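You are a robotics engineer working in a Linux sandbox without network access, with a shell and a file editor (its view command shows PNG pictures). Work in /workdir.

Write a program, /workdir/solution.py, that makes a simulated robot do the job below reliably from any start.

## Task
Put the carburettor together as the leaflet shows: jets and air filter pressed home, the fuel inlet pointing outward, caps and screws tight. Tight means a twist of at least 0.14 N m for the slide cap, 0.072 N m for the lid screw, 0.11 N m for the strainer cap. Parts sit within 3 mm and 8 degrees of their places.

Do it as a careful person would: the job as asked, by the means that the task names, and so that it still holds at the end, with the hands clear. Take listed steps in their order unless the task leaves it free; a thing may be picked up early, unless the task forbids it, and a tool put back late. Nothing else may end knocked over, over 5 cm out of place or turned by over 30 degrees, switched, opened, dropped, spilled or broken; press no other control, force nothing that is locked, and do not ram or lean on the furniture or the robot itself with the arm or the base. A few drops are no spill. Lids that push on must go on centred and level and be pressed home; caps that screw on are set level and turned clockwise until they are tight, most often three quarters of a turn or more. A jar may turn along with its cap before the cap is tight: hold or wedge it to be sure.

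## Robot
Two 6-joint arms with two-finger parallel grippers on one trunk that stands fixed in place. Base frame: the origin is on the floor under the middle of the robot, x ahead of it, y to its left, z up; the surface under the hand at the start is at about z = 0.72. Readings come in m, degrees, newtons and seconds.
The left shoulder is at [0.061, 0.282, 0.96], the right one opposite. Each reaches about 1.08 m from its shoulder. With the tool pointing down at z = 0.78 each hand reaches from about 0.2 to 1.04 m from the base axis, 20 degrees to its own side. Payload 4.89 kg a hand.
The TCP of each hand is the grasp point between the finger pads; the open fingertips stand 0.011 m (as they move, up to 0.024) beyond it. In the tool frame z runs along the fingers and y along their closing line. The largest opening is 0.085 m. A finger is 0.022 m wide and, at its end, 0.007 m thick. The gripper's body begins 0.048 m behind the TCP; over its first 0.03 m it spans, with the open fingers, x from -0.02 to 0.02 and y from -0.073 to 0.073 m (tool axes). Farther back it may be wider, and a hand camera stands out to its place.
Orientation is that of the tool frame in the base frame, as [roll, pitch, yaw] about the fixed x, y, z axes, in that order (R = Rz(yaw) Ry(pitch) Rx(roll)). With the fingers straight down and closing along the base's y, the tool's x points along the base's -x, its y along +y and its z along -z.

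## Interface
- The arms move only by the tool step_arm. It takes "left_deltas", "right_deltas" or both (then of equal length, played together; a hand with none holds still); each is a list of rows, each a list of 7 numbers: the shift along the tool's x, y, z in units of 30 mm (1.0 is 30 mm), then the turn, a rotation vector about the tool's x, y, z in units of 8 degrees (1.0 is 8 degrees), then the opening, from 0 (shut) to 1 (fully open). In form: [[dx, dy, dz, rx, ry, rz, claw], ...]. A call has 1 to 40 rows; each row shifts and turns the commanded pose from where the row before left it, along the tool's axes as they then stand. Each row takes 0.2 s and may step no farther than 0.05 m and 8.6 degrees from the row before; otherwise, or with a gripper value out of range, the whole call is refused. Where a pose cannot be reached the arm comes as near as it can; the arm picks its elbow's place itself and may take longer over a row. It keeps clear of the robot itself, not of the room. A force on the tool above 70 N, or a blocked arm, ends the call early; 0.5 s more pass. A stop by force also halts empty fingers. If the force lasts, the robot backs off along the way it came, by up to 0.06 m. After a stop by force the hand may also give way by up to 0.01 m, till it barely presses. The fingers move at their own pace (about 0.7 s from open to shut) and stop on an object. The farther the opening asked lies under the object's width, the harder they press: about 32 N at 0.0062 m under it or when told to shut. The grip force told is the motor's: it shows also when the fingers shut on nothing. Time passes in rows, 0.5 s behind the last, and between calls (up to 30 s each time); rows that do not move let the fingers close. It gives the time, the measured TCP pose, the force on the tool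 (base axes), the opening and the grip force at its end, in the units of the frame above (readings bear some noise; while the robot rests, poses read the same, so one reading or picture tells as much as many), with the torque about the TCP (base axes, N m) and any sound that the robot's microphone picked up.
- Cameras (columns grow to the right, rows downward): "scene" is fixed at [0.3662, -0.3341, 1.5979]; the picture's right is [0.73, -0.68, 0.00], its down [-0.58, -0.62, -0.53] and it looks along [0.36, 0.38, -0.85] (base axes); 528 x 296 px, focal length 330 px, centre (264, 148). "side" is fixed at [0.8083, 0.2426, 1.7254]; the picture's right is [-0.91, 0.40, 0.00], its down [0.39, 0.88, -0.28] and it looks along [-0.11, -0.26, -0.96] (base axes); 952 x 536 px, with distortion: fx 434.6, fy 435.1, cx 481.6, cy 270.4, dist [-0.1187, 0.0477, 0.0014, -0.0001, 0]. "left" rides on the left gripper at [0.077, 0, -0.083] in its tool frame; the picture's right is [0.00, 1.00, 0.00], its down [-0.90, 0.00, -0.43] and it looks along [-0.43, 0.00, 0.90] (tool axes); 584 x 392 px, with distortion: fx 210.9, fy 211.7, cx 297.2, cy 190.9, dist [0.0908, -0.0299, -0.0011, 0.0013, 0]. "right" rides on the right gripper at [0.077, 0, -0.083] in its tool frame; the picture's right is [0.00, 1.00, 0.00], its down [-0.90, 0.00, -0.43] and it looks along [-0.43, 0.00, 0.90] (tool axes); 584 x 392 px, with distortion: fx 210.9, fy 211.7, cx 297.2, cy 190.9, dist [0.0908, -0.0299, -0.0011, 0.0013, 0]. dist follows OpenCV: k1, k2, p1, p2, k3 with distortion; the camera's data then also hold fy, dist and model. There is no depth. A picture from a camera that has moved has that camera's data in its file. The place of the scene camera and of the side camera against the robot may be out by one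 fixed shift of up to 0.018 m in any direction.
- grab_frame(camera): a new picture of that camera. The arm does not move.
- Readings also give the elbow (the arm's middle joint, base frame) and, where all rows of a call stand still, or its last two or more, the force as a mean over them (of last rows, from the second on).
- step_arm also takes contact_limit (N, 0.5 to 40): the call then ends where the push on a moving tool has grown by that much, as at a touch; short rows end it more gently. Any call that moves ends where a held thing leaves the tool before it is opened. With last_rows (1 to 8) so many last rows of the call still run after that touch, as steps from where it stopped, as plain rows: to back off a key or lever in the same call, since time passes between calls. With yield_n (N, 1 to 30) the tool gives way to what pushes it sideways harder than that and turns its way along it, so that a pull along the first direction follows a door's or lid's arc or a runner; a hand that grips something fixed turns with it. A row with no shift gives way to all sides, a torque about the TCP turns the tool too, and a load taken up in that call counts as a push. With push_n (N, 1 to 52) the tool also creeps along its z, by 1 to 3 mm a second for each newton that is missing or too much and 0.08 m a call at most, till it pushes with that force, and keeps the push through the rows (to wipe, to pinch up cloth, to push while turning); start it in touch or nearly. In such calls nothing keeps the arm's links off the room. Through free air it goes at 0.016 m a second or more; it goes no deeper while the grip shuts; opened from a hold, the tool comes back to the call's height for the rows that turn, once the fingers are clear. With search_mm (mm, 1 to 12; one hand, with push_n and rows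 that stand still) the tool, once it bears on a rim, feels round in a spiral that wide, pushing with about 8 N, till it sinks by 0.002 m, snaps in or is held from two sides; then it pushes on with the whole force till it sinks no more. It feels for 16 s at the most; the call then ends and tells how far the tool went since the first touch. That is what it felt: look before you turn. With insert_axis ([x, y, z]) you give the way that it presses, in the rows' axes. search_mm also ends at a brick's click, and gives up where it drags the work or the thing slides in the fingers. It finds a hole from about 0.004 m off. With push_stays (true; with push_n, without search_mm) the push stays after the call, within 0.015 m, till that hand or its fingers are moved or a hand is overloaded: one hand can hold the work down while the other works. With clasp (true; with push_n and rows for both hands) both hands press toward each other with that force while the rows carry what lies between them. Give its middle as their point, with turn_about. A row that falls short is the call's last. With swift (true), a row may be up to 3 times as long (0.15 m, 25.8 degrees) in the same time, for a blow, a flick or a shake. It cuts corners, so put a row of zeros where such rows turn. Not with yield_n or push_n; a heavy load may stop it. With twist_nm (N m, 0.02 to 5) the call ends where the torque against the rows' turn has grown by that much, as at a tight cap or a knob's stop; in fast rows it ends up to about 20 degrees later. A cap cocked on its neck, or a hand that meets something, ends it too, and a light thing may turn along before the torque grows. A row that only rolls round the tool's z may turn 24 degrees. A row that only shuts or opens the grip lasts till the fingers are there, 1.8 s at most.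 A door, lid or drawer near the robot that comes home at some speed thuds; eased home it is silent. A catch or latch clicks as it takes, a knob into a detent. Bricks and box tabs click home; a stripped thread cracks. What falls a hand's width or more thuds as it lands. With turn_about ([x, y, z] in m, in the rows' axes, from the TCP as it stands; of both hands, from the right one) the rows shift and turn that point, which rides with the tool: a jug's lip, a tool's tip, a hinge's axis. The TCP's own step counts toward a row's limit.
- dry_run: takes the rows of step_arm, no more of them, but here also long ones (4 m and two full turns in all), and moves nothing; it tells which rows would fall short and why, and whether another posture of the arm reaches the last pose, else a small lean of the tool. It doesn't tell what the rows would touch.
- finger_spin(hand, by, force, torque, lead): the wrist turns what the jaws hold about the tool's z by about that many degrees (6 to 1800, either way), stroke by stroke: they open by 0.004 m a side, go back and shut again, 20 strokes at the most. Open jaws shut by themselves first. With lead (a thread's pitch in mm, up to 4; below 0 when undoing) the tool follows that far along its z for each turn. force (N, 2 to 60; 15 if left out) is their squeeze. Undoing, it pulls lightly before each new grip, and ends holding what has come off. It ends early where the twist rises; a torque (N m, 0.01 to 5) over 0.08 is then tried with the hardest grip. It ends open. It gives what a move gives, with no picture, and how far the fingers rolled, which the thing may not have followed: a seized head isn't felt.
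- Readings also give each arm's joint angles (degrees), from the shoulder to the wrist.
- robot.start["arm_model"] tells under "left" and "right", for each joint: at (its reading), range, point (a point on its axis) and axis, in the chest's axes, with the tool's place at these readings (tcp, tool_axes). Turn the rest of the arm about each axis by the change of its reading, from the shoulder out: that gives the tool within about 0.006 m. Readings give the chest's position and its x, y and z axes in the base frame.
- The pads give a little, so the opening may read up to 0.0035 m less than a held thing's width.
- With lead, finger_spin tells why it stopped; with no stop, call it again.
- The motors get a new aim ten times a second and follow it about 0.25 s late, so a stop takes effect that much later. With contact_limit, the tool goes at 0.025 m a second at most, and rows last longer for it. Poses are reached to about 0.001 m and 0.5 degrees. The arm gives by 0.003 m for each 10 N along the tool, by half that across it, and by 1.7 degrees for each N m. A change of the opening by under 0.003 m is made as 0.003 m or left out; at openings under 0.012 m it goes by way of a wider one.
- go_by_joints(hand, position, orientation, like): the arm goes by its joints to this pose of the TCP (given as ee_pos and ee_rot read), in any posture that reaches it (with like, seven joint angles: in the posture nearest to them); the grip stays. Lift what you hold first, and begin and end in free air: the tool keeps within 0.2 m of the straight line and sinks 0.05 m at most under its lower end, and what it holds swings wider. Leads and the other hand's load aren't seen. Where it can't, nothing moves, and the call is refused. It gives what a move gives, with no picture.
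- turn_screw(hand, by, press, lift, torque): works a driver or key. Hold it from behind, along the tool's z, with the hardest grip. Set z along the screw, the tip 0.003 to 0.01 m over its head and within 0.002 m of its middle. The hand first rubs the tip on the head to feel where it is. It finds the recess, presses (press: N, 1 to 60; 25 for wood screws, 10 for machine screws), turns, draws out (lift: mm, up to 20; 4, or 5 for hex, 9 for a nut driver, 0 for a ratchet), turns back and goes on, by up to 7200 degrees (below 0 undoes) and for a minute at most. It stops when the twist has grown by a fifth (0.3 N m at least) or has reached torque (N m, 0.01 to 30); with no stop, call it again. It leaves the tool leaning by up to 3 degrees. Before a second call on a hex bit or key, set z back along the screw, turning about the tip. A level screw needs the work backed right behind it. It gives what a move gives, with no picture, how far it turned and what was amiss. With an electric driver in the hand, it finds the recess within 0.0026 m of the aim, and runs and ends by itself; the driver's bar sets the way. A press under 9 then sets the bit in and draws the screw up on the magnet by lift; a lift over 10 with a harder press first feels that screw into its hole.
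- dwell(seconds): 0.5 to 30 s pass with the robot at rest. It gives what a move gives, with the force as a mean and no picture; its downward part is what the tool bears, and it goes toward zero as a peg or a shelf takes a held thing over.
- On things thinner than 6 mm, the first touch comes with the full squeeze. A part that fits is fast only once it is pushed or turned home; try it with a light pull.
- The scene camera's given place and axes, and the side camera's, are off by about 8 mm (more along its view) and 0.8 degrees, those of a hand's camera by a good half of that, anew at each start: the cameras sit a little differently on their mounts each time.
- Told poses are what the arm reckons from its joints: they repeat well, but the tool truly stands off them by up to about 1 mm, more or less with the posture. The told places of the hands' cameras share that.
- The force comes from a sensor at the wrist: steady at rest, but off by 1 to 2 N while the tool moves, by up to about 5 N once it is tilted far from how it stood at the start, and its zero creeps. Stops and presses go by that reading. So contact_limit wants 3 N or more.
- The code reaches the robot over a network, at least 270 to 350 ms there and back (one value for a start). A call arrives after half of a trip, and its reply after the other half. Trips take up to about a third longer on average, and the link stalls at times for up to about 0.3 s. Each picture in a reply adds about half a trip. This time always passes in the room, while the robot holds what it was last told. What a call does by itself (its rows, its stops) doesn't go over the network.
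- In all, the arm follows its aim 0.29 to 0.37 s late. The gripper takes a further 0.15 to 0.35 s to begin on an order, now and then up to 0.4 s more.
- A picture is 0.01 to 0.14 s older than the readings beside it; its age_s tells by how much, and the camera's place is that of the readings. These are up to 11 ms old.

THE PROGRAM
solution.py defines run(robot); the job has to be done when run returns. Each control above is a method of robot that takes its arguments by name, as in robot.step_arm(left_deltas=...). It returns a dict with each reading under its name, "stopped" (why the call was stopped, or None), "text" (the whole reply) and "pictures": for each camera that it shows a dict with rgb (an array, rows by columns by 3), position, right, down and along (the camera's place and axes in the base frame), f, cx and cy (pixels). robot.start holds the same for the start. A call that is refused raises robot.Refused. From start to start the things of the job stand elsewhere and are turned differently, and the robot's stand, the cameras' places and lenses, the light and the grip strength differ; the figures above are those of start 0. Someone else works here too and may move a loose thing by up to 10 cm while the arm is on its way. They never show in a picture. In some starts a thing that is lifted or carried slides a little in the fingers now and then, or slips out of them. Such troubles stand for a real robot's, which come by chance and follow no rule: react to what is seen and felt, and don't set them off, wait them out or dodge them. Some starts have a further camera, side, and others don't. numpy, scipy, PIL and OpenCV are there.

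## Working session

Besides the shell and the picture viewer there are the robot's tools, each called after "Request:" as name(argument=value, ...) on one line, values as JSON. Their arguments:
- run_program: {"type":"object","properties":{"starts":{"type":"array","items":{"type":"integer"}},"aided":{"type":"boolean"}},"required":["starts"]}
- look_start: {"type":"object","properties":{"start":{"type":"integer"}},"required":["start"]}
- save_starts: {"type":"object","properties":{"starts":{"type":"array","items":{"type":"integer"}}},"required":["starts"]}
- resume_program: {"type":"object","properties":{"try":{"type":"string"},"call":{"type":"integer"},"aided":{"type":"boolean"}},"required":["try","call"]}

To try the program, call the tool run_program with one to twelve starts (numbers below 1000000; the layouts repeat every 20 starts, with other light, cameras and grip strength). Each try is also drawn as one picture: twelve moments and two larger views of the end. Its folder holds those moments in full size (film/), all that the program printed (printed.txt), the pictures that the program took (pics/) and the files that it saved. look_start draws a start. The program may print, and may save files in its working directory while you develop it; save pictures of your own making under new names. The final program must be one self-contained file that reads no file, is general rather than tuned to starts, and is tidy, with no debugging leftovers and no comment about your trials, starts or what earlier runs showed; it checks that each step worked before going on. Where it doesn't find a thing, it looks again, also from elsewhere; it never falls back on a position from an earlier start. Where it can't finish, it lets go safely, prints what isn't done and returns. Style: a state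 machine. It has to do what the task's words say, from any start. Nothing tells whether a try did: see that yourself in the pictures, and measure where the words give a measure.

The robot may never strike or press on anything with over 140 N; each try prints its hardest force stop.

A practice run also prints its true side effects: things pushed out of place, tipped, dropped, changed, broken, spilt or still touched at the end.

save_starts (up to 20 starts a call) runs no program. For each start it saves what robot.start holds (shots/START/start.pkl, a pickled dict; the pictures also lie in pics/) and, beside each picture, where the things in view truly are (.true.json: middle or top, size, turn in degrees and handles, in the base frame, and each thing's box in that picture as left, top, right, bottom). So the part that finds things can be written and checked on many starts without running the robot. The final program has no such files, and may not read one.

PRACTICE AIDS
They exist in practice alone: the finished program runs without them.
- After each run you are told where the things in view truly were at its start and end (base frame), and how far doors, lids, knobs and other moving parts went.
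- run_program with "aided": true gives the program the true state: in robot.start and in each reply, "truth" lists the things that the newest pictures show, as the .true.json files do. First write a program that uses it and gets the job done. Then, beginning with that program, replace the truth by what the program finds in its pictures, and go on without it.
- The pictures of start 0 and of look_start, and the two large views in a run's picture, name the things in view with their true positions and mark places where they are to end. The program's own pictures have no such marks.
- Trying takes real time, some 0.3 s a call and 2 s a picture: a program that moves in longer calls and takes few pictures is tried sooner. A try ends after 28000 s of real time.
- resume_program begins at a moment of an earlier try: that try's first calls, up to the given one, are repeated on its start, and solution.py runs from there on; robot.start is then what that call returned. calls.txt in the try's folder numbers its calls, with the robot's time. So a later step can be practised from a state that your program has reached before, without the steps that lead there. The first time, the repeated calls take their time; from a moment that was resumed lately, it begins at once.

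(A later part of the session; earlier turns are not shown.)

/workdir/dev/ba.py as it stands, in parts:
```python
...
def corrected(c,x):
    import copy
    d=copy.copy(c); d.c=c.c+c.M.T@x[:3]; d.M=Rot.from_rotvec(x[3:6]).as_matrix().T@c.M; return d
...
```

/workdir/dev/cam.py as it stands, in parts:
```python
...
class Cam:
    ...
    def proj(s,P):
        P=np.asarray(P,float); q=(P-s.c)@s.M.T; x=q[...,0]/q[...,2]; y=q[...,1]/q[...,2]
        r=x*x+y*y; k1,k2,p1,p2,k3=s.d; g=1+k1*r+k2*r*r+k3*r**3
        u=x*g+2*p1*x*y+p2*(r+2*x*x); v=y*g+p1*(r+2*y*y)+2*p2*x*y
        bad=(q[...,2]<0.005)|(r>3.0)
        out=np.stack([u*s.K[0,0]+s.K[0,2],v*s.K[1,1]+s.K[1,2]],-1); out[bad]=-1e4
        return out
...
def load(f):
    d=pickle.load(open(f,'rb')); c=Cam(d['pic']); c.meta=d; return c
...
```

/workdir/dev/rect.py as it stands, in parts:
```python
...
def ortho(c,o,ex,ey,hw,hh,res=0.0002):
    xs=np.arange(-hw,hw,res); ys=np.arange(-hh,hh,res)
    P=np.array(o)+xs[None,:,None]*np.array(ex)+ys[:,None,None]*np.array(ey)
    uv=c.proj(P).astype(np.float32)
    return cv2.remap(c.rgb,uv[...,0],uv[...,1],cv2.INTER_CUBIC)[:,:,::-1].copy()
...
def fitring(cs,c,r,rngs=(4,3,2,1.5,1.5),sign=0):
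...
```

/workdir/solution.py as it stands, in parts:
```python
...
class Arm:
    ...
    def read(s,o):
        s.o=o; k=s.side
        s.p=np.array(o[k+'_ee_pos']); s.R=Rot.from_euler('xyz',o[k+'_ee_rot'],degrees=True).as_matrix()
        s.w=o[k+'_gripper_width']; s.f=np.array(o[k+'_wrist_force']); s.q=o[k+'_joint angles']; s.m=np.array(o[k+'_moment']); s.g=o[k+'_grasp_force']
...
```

View /workdir/tmp/a.png

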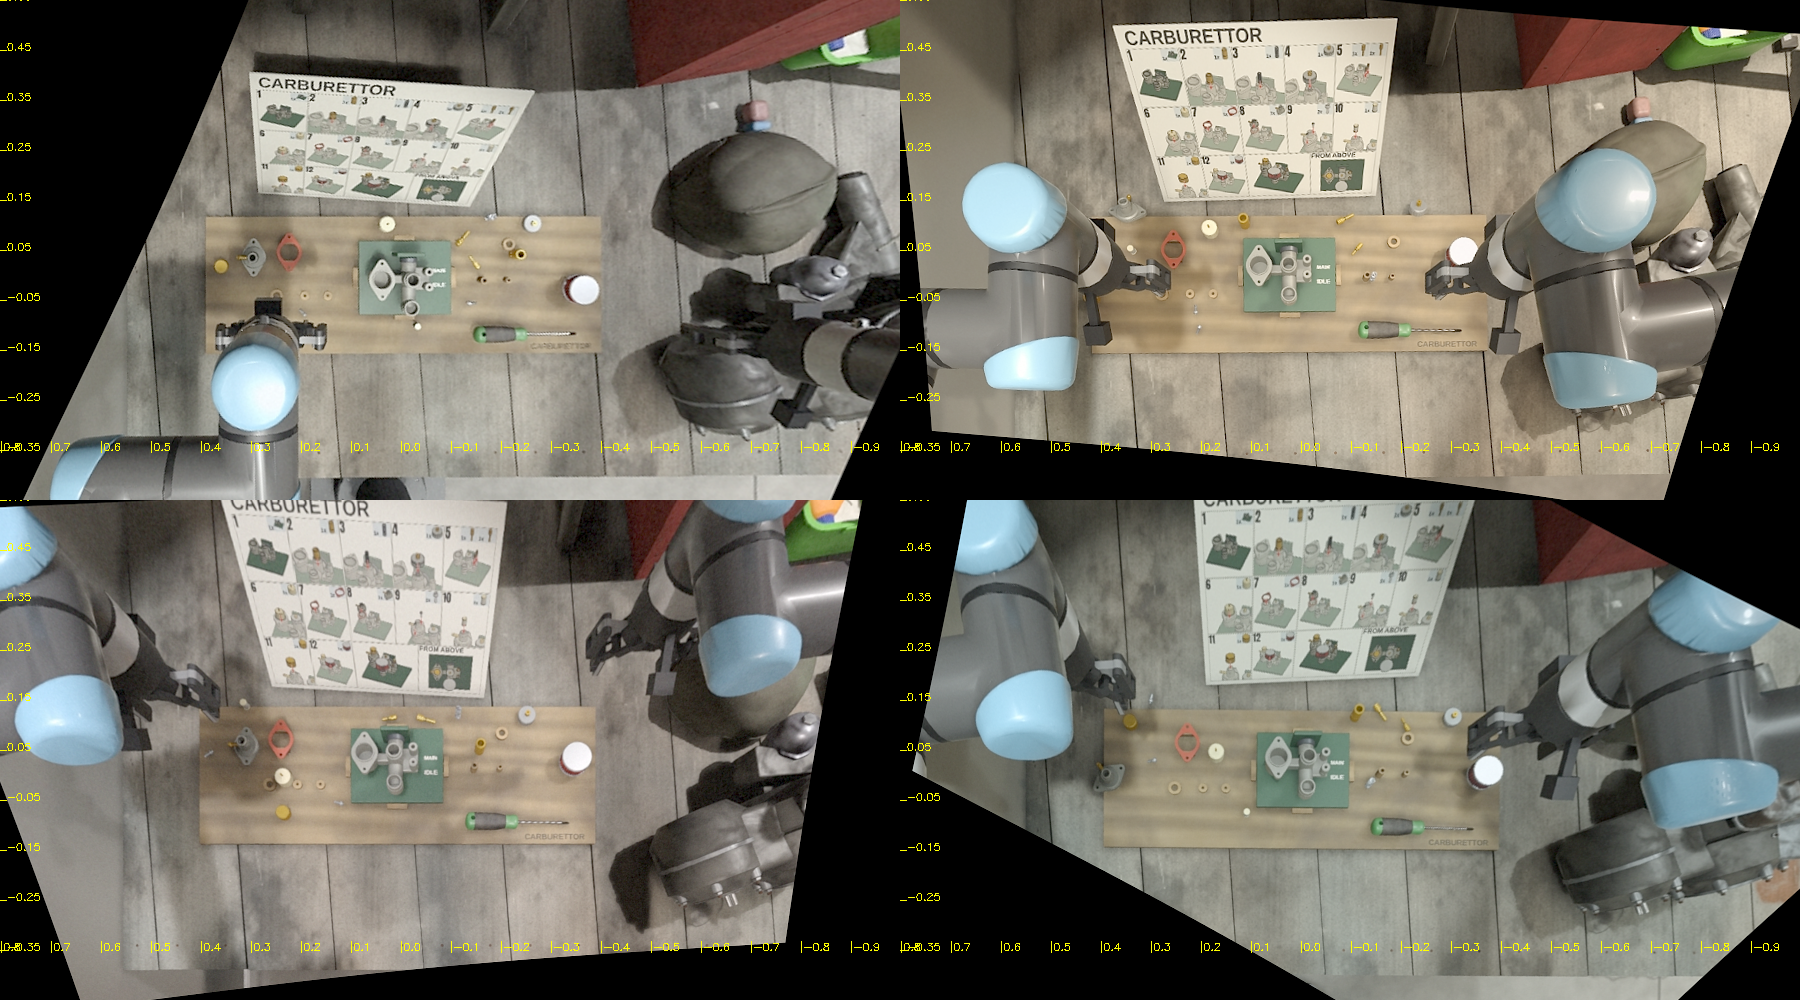

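```bash
cd /workdir
mkdir -p src; cat > src/a_head.py <<'E'
"""Assembles the carburettor in the order of its leaflet.

The hand cameras are calibrated on the carburettor body. Every part is found by fitting a model of
its shape to several pictures, stood upright where needed, measured again in the fingers, fitted by
feel and then checked. Lengths are in metres, except in the shape tables, which are in millimetres.
"""
import copy
import itertools
from dataclasses import dataclass, field

import cv2
import numpy as np
from scipy.optimize import least_squares
from scipy.spatial.transform import Rotation

MM = 0.001
X, Y, Z = np.eye(3)
RANDOM = np.random.default_rng(1)


class Trouble(Exception):
    """A step went wrong in a way that another look and another try may cure."""


# --------------------------------------------------------------------------------------- geometry

def unit(v):
    v = np.asarray(v, float)
    return v / (np.linalg.norm(v, axis=-1, keepdims=True) + 1e-12)


def length(v):
    return np.linalg.norm(v, axis=-1)


def dot(a, b):
    return np.sum(a * b, axis=-1)


def angle(a, b):
    return np.degrees(np.arccos(np.clip(dot(unit(a), unit(b)), -1, 1)))


def heading(degrees):
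    a = np.radians(degrees)
    return np.stack([np.cos(a), np.sin(a), 0 * a], -1)


def turn(axis, degrees):
    return Rotation.from_rotvec(unit(axis) * np.radians(degrees)).as_matrix()


def swing(a, b):
    """The smallest rotation that takes direction a to direction b."""
    axis = np.cross(a, b)
    return turn(axis if length(axis) > 1e-9 else np.cross(a, [0.6, 0.8, 0.0]), angle(a, b))


def frame(z, toward_x):
    """Axes, as columns, with the given z and with x as near as may be to the other direction."""
    z = unit(z)
    y = unit(np.cross(z, toward_x))
    return np.stack([np.cross(y, z), y, z + 0 * y], -1)


class Pose:
    """A rigid placement: position p and axes R."""

    def __init__(self, p=(0, 0, 0), R=np.eye(3)):
        self.p, self.R = np.array(p, float), np.array(R, float)

    def __call__(self, points):
        return np.asarray(points) @ self.R.T + self.p

    def __mul__(self, other):
        return Pose(self(other.p), self.R @ other.R)

    def local(self, points):
        return (np.asarray(points) - self.p) @ self.R

    def inverse(self):
        return Pose(-self.R.T @ self.p, self.R.T)

    def shifted(self, by):
        return Pose(self.p + by, self.R)

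    def nudged(self, step):
        """Moved by step[:3] and turned in place by the rotation vector step[3:]."""
        return Pose(self.p + step[:3], Rotation.from_rotvec(step[3:]).as_matrix() @ self.R)

    def step_to(self, other):
        return np.r_[other.p - self.p, Rotation.from_matrix(other.R @ self.R.T).as_rotvec()]

    @property
    def axis(self):
        return self.R[:, 2]

E
cat > src/b_shapes.py <<'E'

# ----------------------------------------------------------------------------------------- shapes

NOTHING, BRASS, GREY, CREAM, RED, GREEN, WOOD, DARK = range(8)


class Piece:
    """A flat section drawn out from z0 to z1: a disc or ring, a box, or the two-eared flange."""

    EAR_SPAN, EAR_RADIUS = 30 * MM, 6.5 * MM

    def __init__(self, kind, size, z0, z1, colour, bore=0.0, at=(0, 0, 0), along=Z, edges=True):
        self.kind, self.size, self.bore = kind, np.multiply(size, MM), bore * MM
        self.z0, self.z1, self.colour, self.edges = z0 * MM, z1 * MM, colour, edges
        self.pose = Pose(np.multiply(at, MM), swing(Z, along))

    def distance(self, points):
        """Distance to the surface, below zero inside."""
        q = self.pose.local(points)
        x, y = np.abs(q[..., 0]), np.abs(q[..., 1])
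        if self.kind == "box":
            a, b = x - self.size[0], y - self.size[1]
            d = np.hypot(np.maximum(a, 0), np.maximum(b, 0)) + np.minimum(np.maximum(a, b), 0)
        elif self.kind == "flange":
            s = (self.size[0] - self.EAR_RADIUS) / self.EAR_SPAN
            t = np.clip(x - y * s / np.sqrt(1 - s * s), 0, self.EAR_SPAN)
            d = np.hypot(x - t, y) - (self.size[0] - s * t)
            d = np.maximum(d, self.size[1] - np.hypot(x - self.EAR_SPAN, y))
        else:
            d = np.hypot(x, y) - self.size
        if self.bore:
            d = np.maximum(d, self.bore - np.hypot(x, y))
        h = np.maximum(self.z0 - q[..., 2], q[..., 2] - self.z1)
        return np.hypot(np.maximum(d, 0), np.maximum(h, 0)) + np.minimum(np.maximum(d, h), 0)

    def loops(self, spacing):
        """The section's outlines as (points, outward normals, is a hole)."""
        def hull(centres, radii):
            n = heading(np.arange(0.25, 360, 0.5))
            k = np.argmax(n @ centres.T + radii, 1)
            ring = centres[k] + n * radii[k, None]
            ring = np.vstack([ring, ring[:1]])
            run = np.r_[0, np.cumsum(length(np.diff(ring, axis=0)) + 1e-9)]
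            at = np.linspace(0, run[-1], max(12, int(run[-1] / spacing)), endpoint=False) + 1e-4
            before, after = (np.stack([np.interp(at + e, run, c) for c in ring.T], -1) for e in (0, 1e-4))
            return before, np.cross(unit(after - before), Z)

        holes = [(0 * X, self.bore)] if self.bore else []
        if self.kind == "box":
            corners = np.array(list(itertools.product((-1, 1), (-1, 1), (0,)))) * np.r_[self.size, 0]
            outer = hull(corners, np.full(4, 1e-5))
        elif self.kind == "flange":
            ears = np.outer([0, -1, 1], X * self.EAR_SPAN)
            outer = hull(ears, np.array([self.size[0], self.EAR_RADIUS, self.EAR_RADIUS]))
            holes += [(ear, self.size[1]) for ear in ears[1:]]
        else:
            outer = hull(np.zeros((1, 3)), np.array([self.size]))
        inner = [hull(centre[None], np.array([radius])) for centre, radius in holes]
        return [(*outer, False)] + [(points, -normals, True) for points, normals in inner]

    def skin(self, spacing):
        """Points spread over the outer wall."""
        levels = np.linspace(self.z0, self.z1, 2 + int((self.z1 - self.z0) / spacing))
        return self.pose((self.loops(spacing)[0][0] + levels[:, None, None] * Z).reshape(-1, 3))

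    def contours(self, eye, spacing):
        """Points and tangents of the rims and side lines that may show as edges from the eye."""
        eye = self.pose.local(eye)
        points, tangents = [], []
        for ring, normals, is_hole in self.loops(spacing):
            for z, faces_eye in ((self.z0, eye[2] < self.z0), (self.z1, eye[2] > self.z1)):
                if faces_eye or not is_hole:
                    points.append(ring + z * Z)
                    tangents.append(np.cross(Z, normals))
        ring, normals, _ = self.loops(spacing / 8)[0]
        facing = dot(eye - ring, normals) > 0
        levels = np.arange(self.z0 + spacing / 2, self.z1, spacing)
        for corner in ring[facing != np.roll(facing, 1)]:
            points.append(corner + levels[:, None] * Z)
            tangents.append(np.tile(Z, (len(levels), 1)))
        return self.pose(np.vstack(points)), np.vstack(tangents) @ self.pose.R.T


def disc(diameter, z0, z1, colour, bore=0.0, **more):
    return Piece("disc", diameter / 2, z0, z1, colour, bore / 2, **more)


def box(x, y, z, colour=DARK, **more):
    size, middle = (np.ptp(x) / 2, np.ptp(y) / 2), (np.mean(x), np.mean(y), 0)
    return Piece("box", size, min(z), max(z), colour, at=middle, **more)


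def flange(width, hole, z0, z1, colour, bore=0.0, **more):
    return Piece("flange", (width / 2, hole / 2), z0, z1, colour, bore / 2, **more)


@dataclass
class Outline:
    """Edge points of a shape seen from one side, with the colours to be expected on both sides."""
    points: np.ndarray
    normals: np.ndarray
    inner: np.ndarray
    outer: np.ndarray

    def __getitem__(self, keep):
        return Outline(self.points[keep], self.normals[keep], self.inner[keep], self.outer[keep])


class Shape:
    """A solid made of pieces. A round one looks alike from all sides of its z axis."""

    def __init__(self, *pieces, is_round=True, spacing=1.5 * MM):
        self.pieces, self.is_round, self.spacing = pieces, is_round, spacing
        self.skin = np.vstack([piece.skin(max(spacing, 2 * MM)) for piece in pieces])
        self.middle = (self.skin.min(0) + self.skin.max(0)) / 2 * ([0, 0, 1] if is_round else 1)
        self.reach = length(self.skin - self.middle).max()
        self.outlines = {}

    def distance(self, points):
        return np.min([piece.distance(points) for piece in self.pieces], 0)

    def cast(self, eye, targets):
        """For rays from the eye through the targets: the range and colour of the first surface."""
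        rays = unit(targets - eye)
        centre = dot(self.middle - eye, rays)
        ranges, colours = np.maximum(centre - self.reach, 0), np.full(len(rays), NOTHING)
        live = np.flatnonzero(length(eye + rays * centre[:, None] - self.middle) < self.reach)
        while len(live):
            gaps = np.array([piece.distance(eye + rays[live] * ranges[live, None]) for piece in self.pieces])
            hit = gaps.min(0) < 0
            colours[live[hit]] = np.array([piece.colour for piece in self.pieces])[gaps.argmin(0)[hit]]
            ranges[live] += np.where(hit, 0, np.maximum(gaps.min(0), 0.6 * MM))
            live = live[~hit & (ranges[live] < centre[live] + self.reach)]
        return np.where(colours == NOTHING, np.inf, ranges), colours

    def outline(self, eye):
        """The edges that show from the eye, which is given in the shape's own axes."""
        found = [piece.contours(eye, self.spacing) for piece in self.pieces if piece.edges]
        points, tangents = (np.vstack(column) for column in zip(*found))
        normals = unit(np.cross(tangents, points - eye))
        depth = length(points - eye)
        near = np.maximum(*[self.cast(eye, points + s * 0.2 * MM * normals)[0] for s in (-1, 1)])
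        keep = (near > depth - 1.2 * MM) & (self.distance(points) > -0.2 * MM)
        points, normals = points[keep], normals[keep]
        (_, inner), (_, outer) = (self.cast(eye, points + s * 0.9 * MM * normals) for s in (-1, 1))
        flip = inner == NOTHING
        found = Outline(points, np.where(flip[:, None], -normals, normals),
                        np.where(flip, outer, inner), np.where(flip, inner, outer))
        return found[found.inner != NOTHING]

    def stock_outline(self, key, count=72):
        """An outline of fixed size for a viewing direction given in steps of ten degrees."""
        if key not in self.outlines:
            polar, bearing = np.radians(10 * key[0] + 5), 20 * key[1]
            whole = self.outline(self.middle + 0.17 * (np.sin(polar) * heading(bearing) + np.cos(polar) * Z))
            weight = np.cumsum(np.where(whole.outer == NOTHING, 1.0, 0.6))
            self.outlines[key] = whole[np.searchsorted(weight, (np.arange(count) + 0.5) * weight[-1] / count)]
        return self.outlines[key]


SLIDE = Shape(disc(19, 0, 16, BRASS), disc(19, 16, 36, BRASS, bore=12.5))
SPRING = Shape(disc(11, 0, 32, GREY, bore=8.5))
SLIDE_CAP = Shape(disc(34, 0, 14, GREY), disc(8.6, 14, 22, BRASS))
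MAIN_JET = Shape(disc(5.5, 0, 22, BRASS), disc(11, 23, 37, BRASS))
IDLE_JET = Shape(disc(4.2, 0, 15, BRASS), disc(8, 16, 29, BRASS))
FLOAT = Shape(disc(30, 0, 24, CREAM), disc(3, 24, 34, BRASS))
GASKET = Shape(flange(48, 5.5, 0, 1.5, RED, bore=36.5), is_round=False)
LID = Shape(flange(46, 5, 0, 4, GREY), disc(40, 4, 8, GREY), disc(22, 8, 23, GREY),
            disc(18, 23, 32, GREY, bore=13), disc(6, 11, 33, BRASS, at=(0, 0, 16), along=Y), is_round=False)
SCREW = Shape(disc(4.5, 0, 12, GREY), disc(9, 12, 18, GREY), spacing=MM)
STRAINER = Shape(disc(12, 0, 2, CREAM), disc(11, 2, 18, GREY), disc(12, 18, 20, CREAM))
STRAINER_CAP = Shape(disc(26, 0, 14, BRASS, bore=19), disc(26, 14, 19, BRASS))
FILTER = Shape(disc(34, 0, 14, DARK), disc(56, 14, 17, GREY), disc(53, 17, 40, RED), disc(56, 40, 43, GREY))
BODY = Shape(
    box((-72, 72), (-90, 90), (0, 8), GREEN),
    disc(24, 70, 85.5, GREY, bore=19.6), disc(28, 30, 76, GREY, bore=19.6),
    flange(46, 4.7, 66, 73.3, GREY, bore=32, at=(0, 54, 0)), disc(35.6, 73.3, 76.8, GREY, bore=32, at=(0, 54, 0)),
    disc(38, 30, 66, GREY, bore=32, at=(0, 54, 0)),
    disc(14.5, 45, 73.3, GREY, bore=6, at=(13, -32, 0)), disc(14.5, 45, 73.3, GREY, bore=4.6, at=(-13, -32, 0)),
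    disc(26, 50, 79, GREY, bore=21, at=(-50, 0, 0)),
    disc(26, -50, 40, GREY, at=(0, 0, 45), along=X, edges=False),
    box((42, 50), (-25, 25), (8, 68), GREEN),
    is_round=False, spacing=2 * MM)

E
cat > dev/dv.py <<'E'
import sys,pickle,glob,json,time
import numpy as np
np.set_printoptions(precision=4,suppress=True,linewidth=170)
for _f in sorted(glob.glob('/workdir/src/[a-y]_*.py')): exec(compile(open(_f).read(),_f,'exec'))
E
cat > tmp/t.py <<'E'
import sys; sys.path.insert(0,'dev')
from rect import *
# side-on profile pictures: project onto the vertical plane through the axis, or the plane of a lying part
xr=np.load('tmp/xr.npy'); xl=np.load('tmp/xl.npy')
exec(open('dev/dv.py').read())
def over(c,shape,pose,half=0.03,size=360):
    mid=pose(shape.middle); d=unit(mid-c.c); ex=unit(np.cross(d,-c.M[1]))*-1; ex=unit(np.cross(c.M[1],d)); ey=np.cross(d,ex)
    res=2*half/size
    im=ortho(c,mid,ex,ey,half,half,res)[:size,:size]; im=(255*(im/255.)**0.7).astype(np.uint8)
    o=shape.outline(pose.local(c.c)); P=pose(o.points); r=P-c.c; Q=c.c+r*(dot(mid-c.c,d)/dot(r,d))[:,None]-mid
    for x,y,k in zip(Q@ex/res+size/2,Q@ey/res+size/2,o.outer): cv2.circle(im,(int(round(x)),int(round(y))),1,(255,0,255) if k==0 else (0,255,0),-1)
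    return im
if __name__=='__main__':
  out=[]
  for k in (1,3,4,5,8,13):
    c=corrected(load(f'runs/005_start4/body{k}.pkl'),xr)
    t=time.time(); out.append(over(c,BODY,Pose([0.6908,0.05,0.732]),0.1,640)); print(time.time()-t)
  cv2.imwrite('tmp/a.png',np.vstack([np.hstack(out[:3]),np.hstack(out[3:])]))
E
cp tmp/t.py dev/ov.py; python3 tmp/t.py
```

```text
0.20708298683166504
0.1612088680267334
0.16900324821472168
0.16967082023620605
0.17036867141723633
0.16121935844421387
```

View /workdir/tmp/a.png

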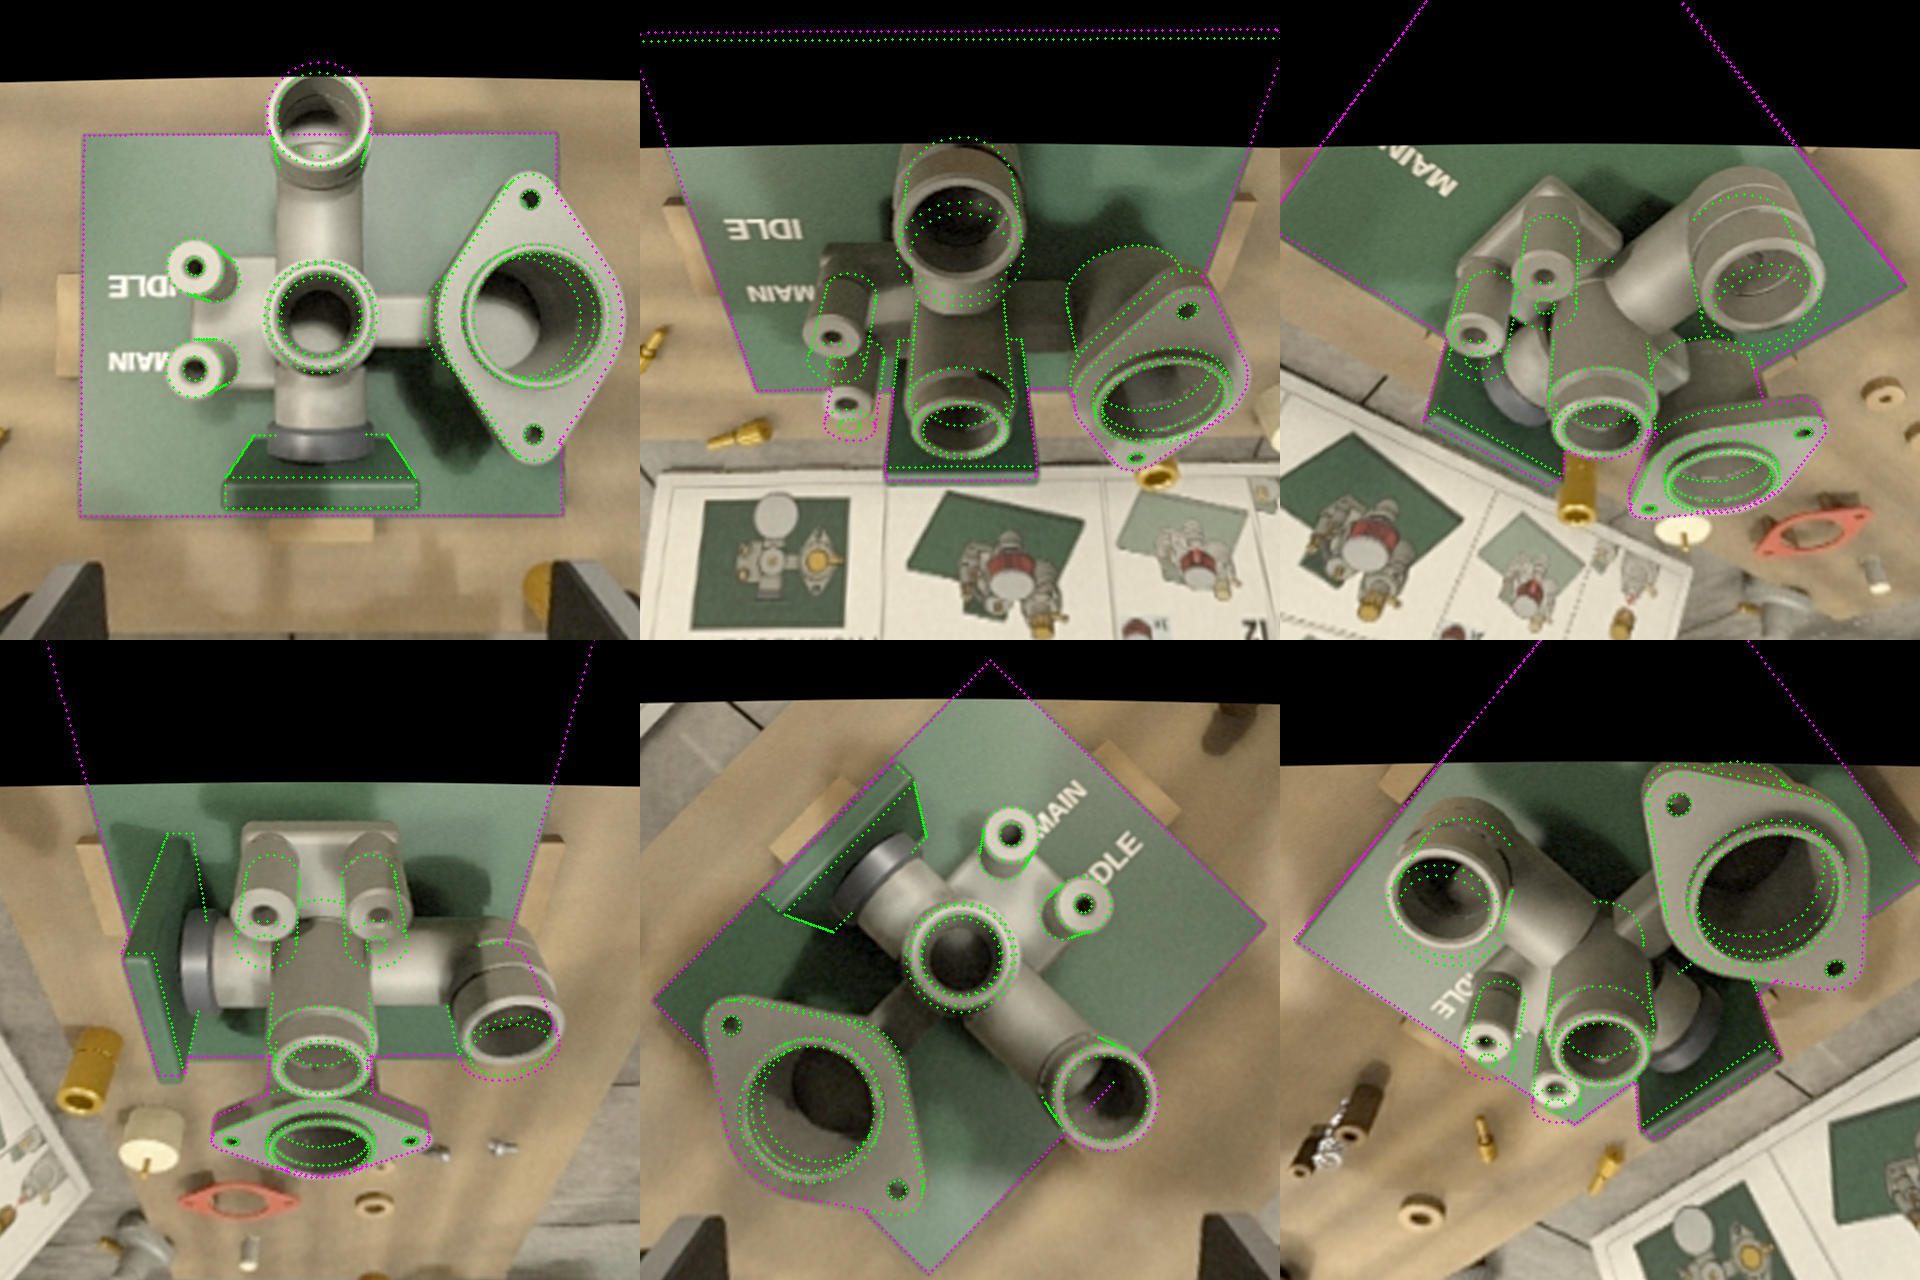

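```bash
cd /workdir; cat > tmp/t.py <<'E'
import sys; sys.path.insert(0,'dev')
from rect import *
x=np.load('tmp/xr.npy')
cs=[corrected(load(f'runs/005_start4/body{k}.pkl'),x) for k in range(15)]
b=np.array([0.6908,0.05,0])
for name,c,r,sg in [('main',(.014,-.034,.797),.0033,1),('idle',(-.014,-.034,.797),.003,1),('mainO',(.014,-.034,.797),.007,-1),('idleO',(-.014,-.034,.797),.007,-1),
  ('int',(-.052,0,.805),.011,1),('intO',(-.052,0,.805),.0135,-1),('int',(-.052,0,.803),.011,1),('towersh',(0,0,.810),.0135,0)]:
    x,m,n=fitring(cs,b+c,r,sign=sg); print(name,((x-np.r_[b,0])*1e3).round(2),round(m,2),n)
E
python3 tmp/t.py
```

```text
main [ 14.12 -34.01 796.49   2.89] 0.25 1071
idle [-13.96 -34.03 796.56   2.  ] 0.26 1063
mainO [ 14.19 -34.21 796.33   7.63] 0.26 1022
idleO [-13.99 -34.32 796.42   7.5 ] 0.48 1013
int [-5.1860e+01 -3.0000e-02  8.0441e+02  1.0890e+01] 0.25 1014
intO [-5.1970e+01 -2.3000e-01  8.0419e+02  1.3620e+01] 0.48 933
int [-5.1860e+01 -3.0000e-02  8.0441e+02  1.0890e+01] 0.26 1020
towersh [  0.98   0.87 805.48  11.8 ] 0.54 783
```

```bash
cd /workdir; cat > tmp/t.py <<'E'
import sys; sys.path.insert(0,'dev')
from rect import *
xr=np.load('tmp/xr.npy'); xl=np.load('tmp/xl.npy')
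r='runs/005_start4/'
cr=[corrected(load(r+f'{n}{k}.pkl'),xr) for n in ['slide_spring','idle_jet','main_jet','slide_cap'] for k in range(4)]
cl=[corrected(load(r+f'{n}{k}.pkl'),xl) for n in ['lid_screw','lid_gasket','fuel_strainer'] for k in range(4)]
b=np.array([0.6908,0.05,0.732])
def best(cs,x,y,rad,zs):
    res=[]
    for z in zs:
        ims=[]
        for c in cs:
            uv=c.proj(b+[x,y,z])
            if 20<uv[0]<560 and 20<uv[1]<225:
                g=np.log(ortho(c,b+[x,y,z],[1,0,0],[0,1,0],rad,rad,0.0004).astype(np.float32)[...,1]+10); g=g-cv2.GaussianBlur(g,(0,0),6); ims.append(g/g.std())
        m=np.mean(ims,0); res.append((m.std(),z,m))
    s,z,m=max(res,key=lambda t:t[0]); k=np.unravel_index(cv2.GaussianBlur(m,(0,0),4).argmin(),m.shape)
    return np.array([x-rad+k[1]*0.0004,y-rad+k[0]*0.0004,z])
for name,cs,x,y,ri,ro in [('main',cr,-0.005,-0.15,.003,.007),('idle',cr,-0.005,-0.195,.002,.006),('spring',cr,0.065,-0.195,.006,.011),('s1',cl,-0.035,0.155,.0025,.008),('s2',cl,-0.035,0.2,.0025,.008),('str',cl,-0.035,0.255,.0065,.012)]:
    c=best(cs,x,y,0.016,np.arange(0.002,0.03,0.001))
    for rr,sg in ((ri,1),(ro,0)):
        p,m,n=fitring(cs,b+c,rr,sign=sg); print(name,((p-np.r_[b,0])*1e3).round(1),round(m,2),n)
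im=np.hstack([ortho(cl[4],b+[0.05,0.225,0.012],[0,-1,0],[-1,0,0],0.05,0.05,0.0002),ortho(cl[6],b+[0.05,0.225,0.0],[0,-1,0],[-1,0,0],0.05,0.05,0.0002),ortho(corrected(load(r+'body0.pkl'),xr),b+[0,0,0.008],[0,-1,0],[-1,0,0],0.125,0.125,0.0005)])
cv2.imwrite('tmp/a.png',im)
E
python3 tmp/t.py
```

```text
main [  -4.9 -149.9   25.     3.2] 0.25 506
main [  -4.9 -150.1   24.8    7. ] 0.49 441
idle [  -4.7 -200.    16.9    2.4] 0.24 379
idle [  -5.1 -200.    17.     5.5] 0.27 326
spring [  65.1 -204.8    7.     6. ] 0.25 864
spring [  61.7 -205.6    6.7    9.2] 0.48 435
s1 [-34.  151.3   6.5   2. ] 0.26 574
s1 [-34.  151.3   6.2   8.7] 0.26 503
s2 [-34.  196.2   6.5   2.1] 0.25 565
s2 [-34.1 196.2   6.1   8.7] 0.25 489
str [-31.3 245.5   3.4   6.5] 0.67 142
str [-34.  247.9   5.4   9.8] 0.57 230
```

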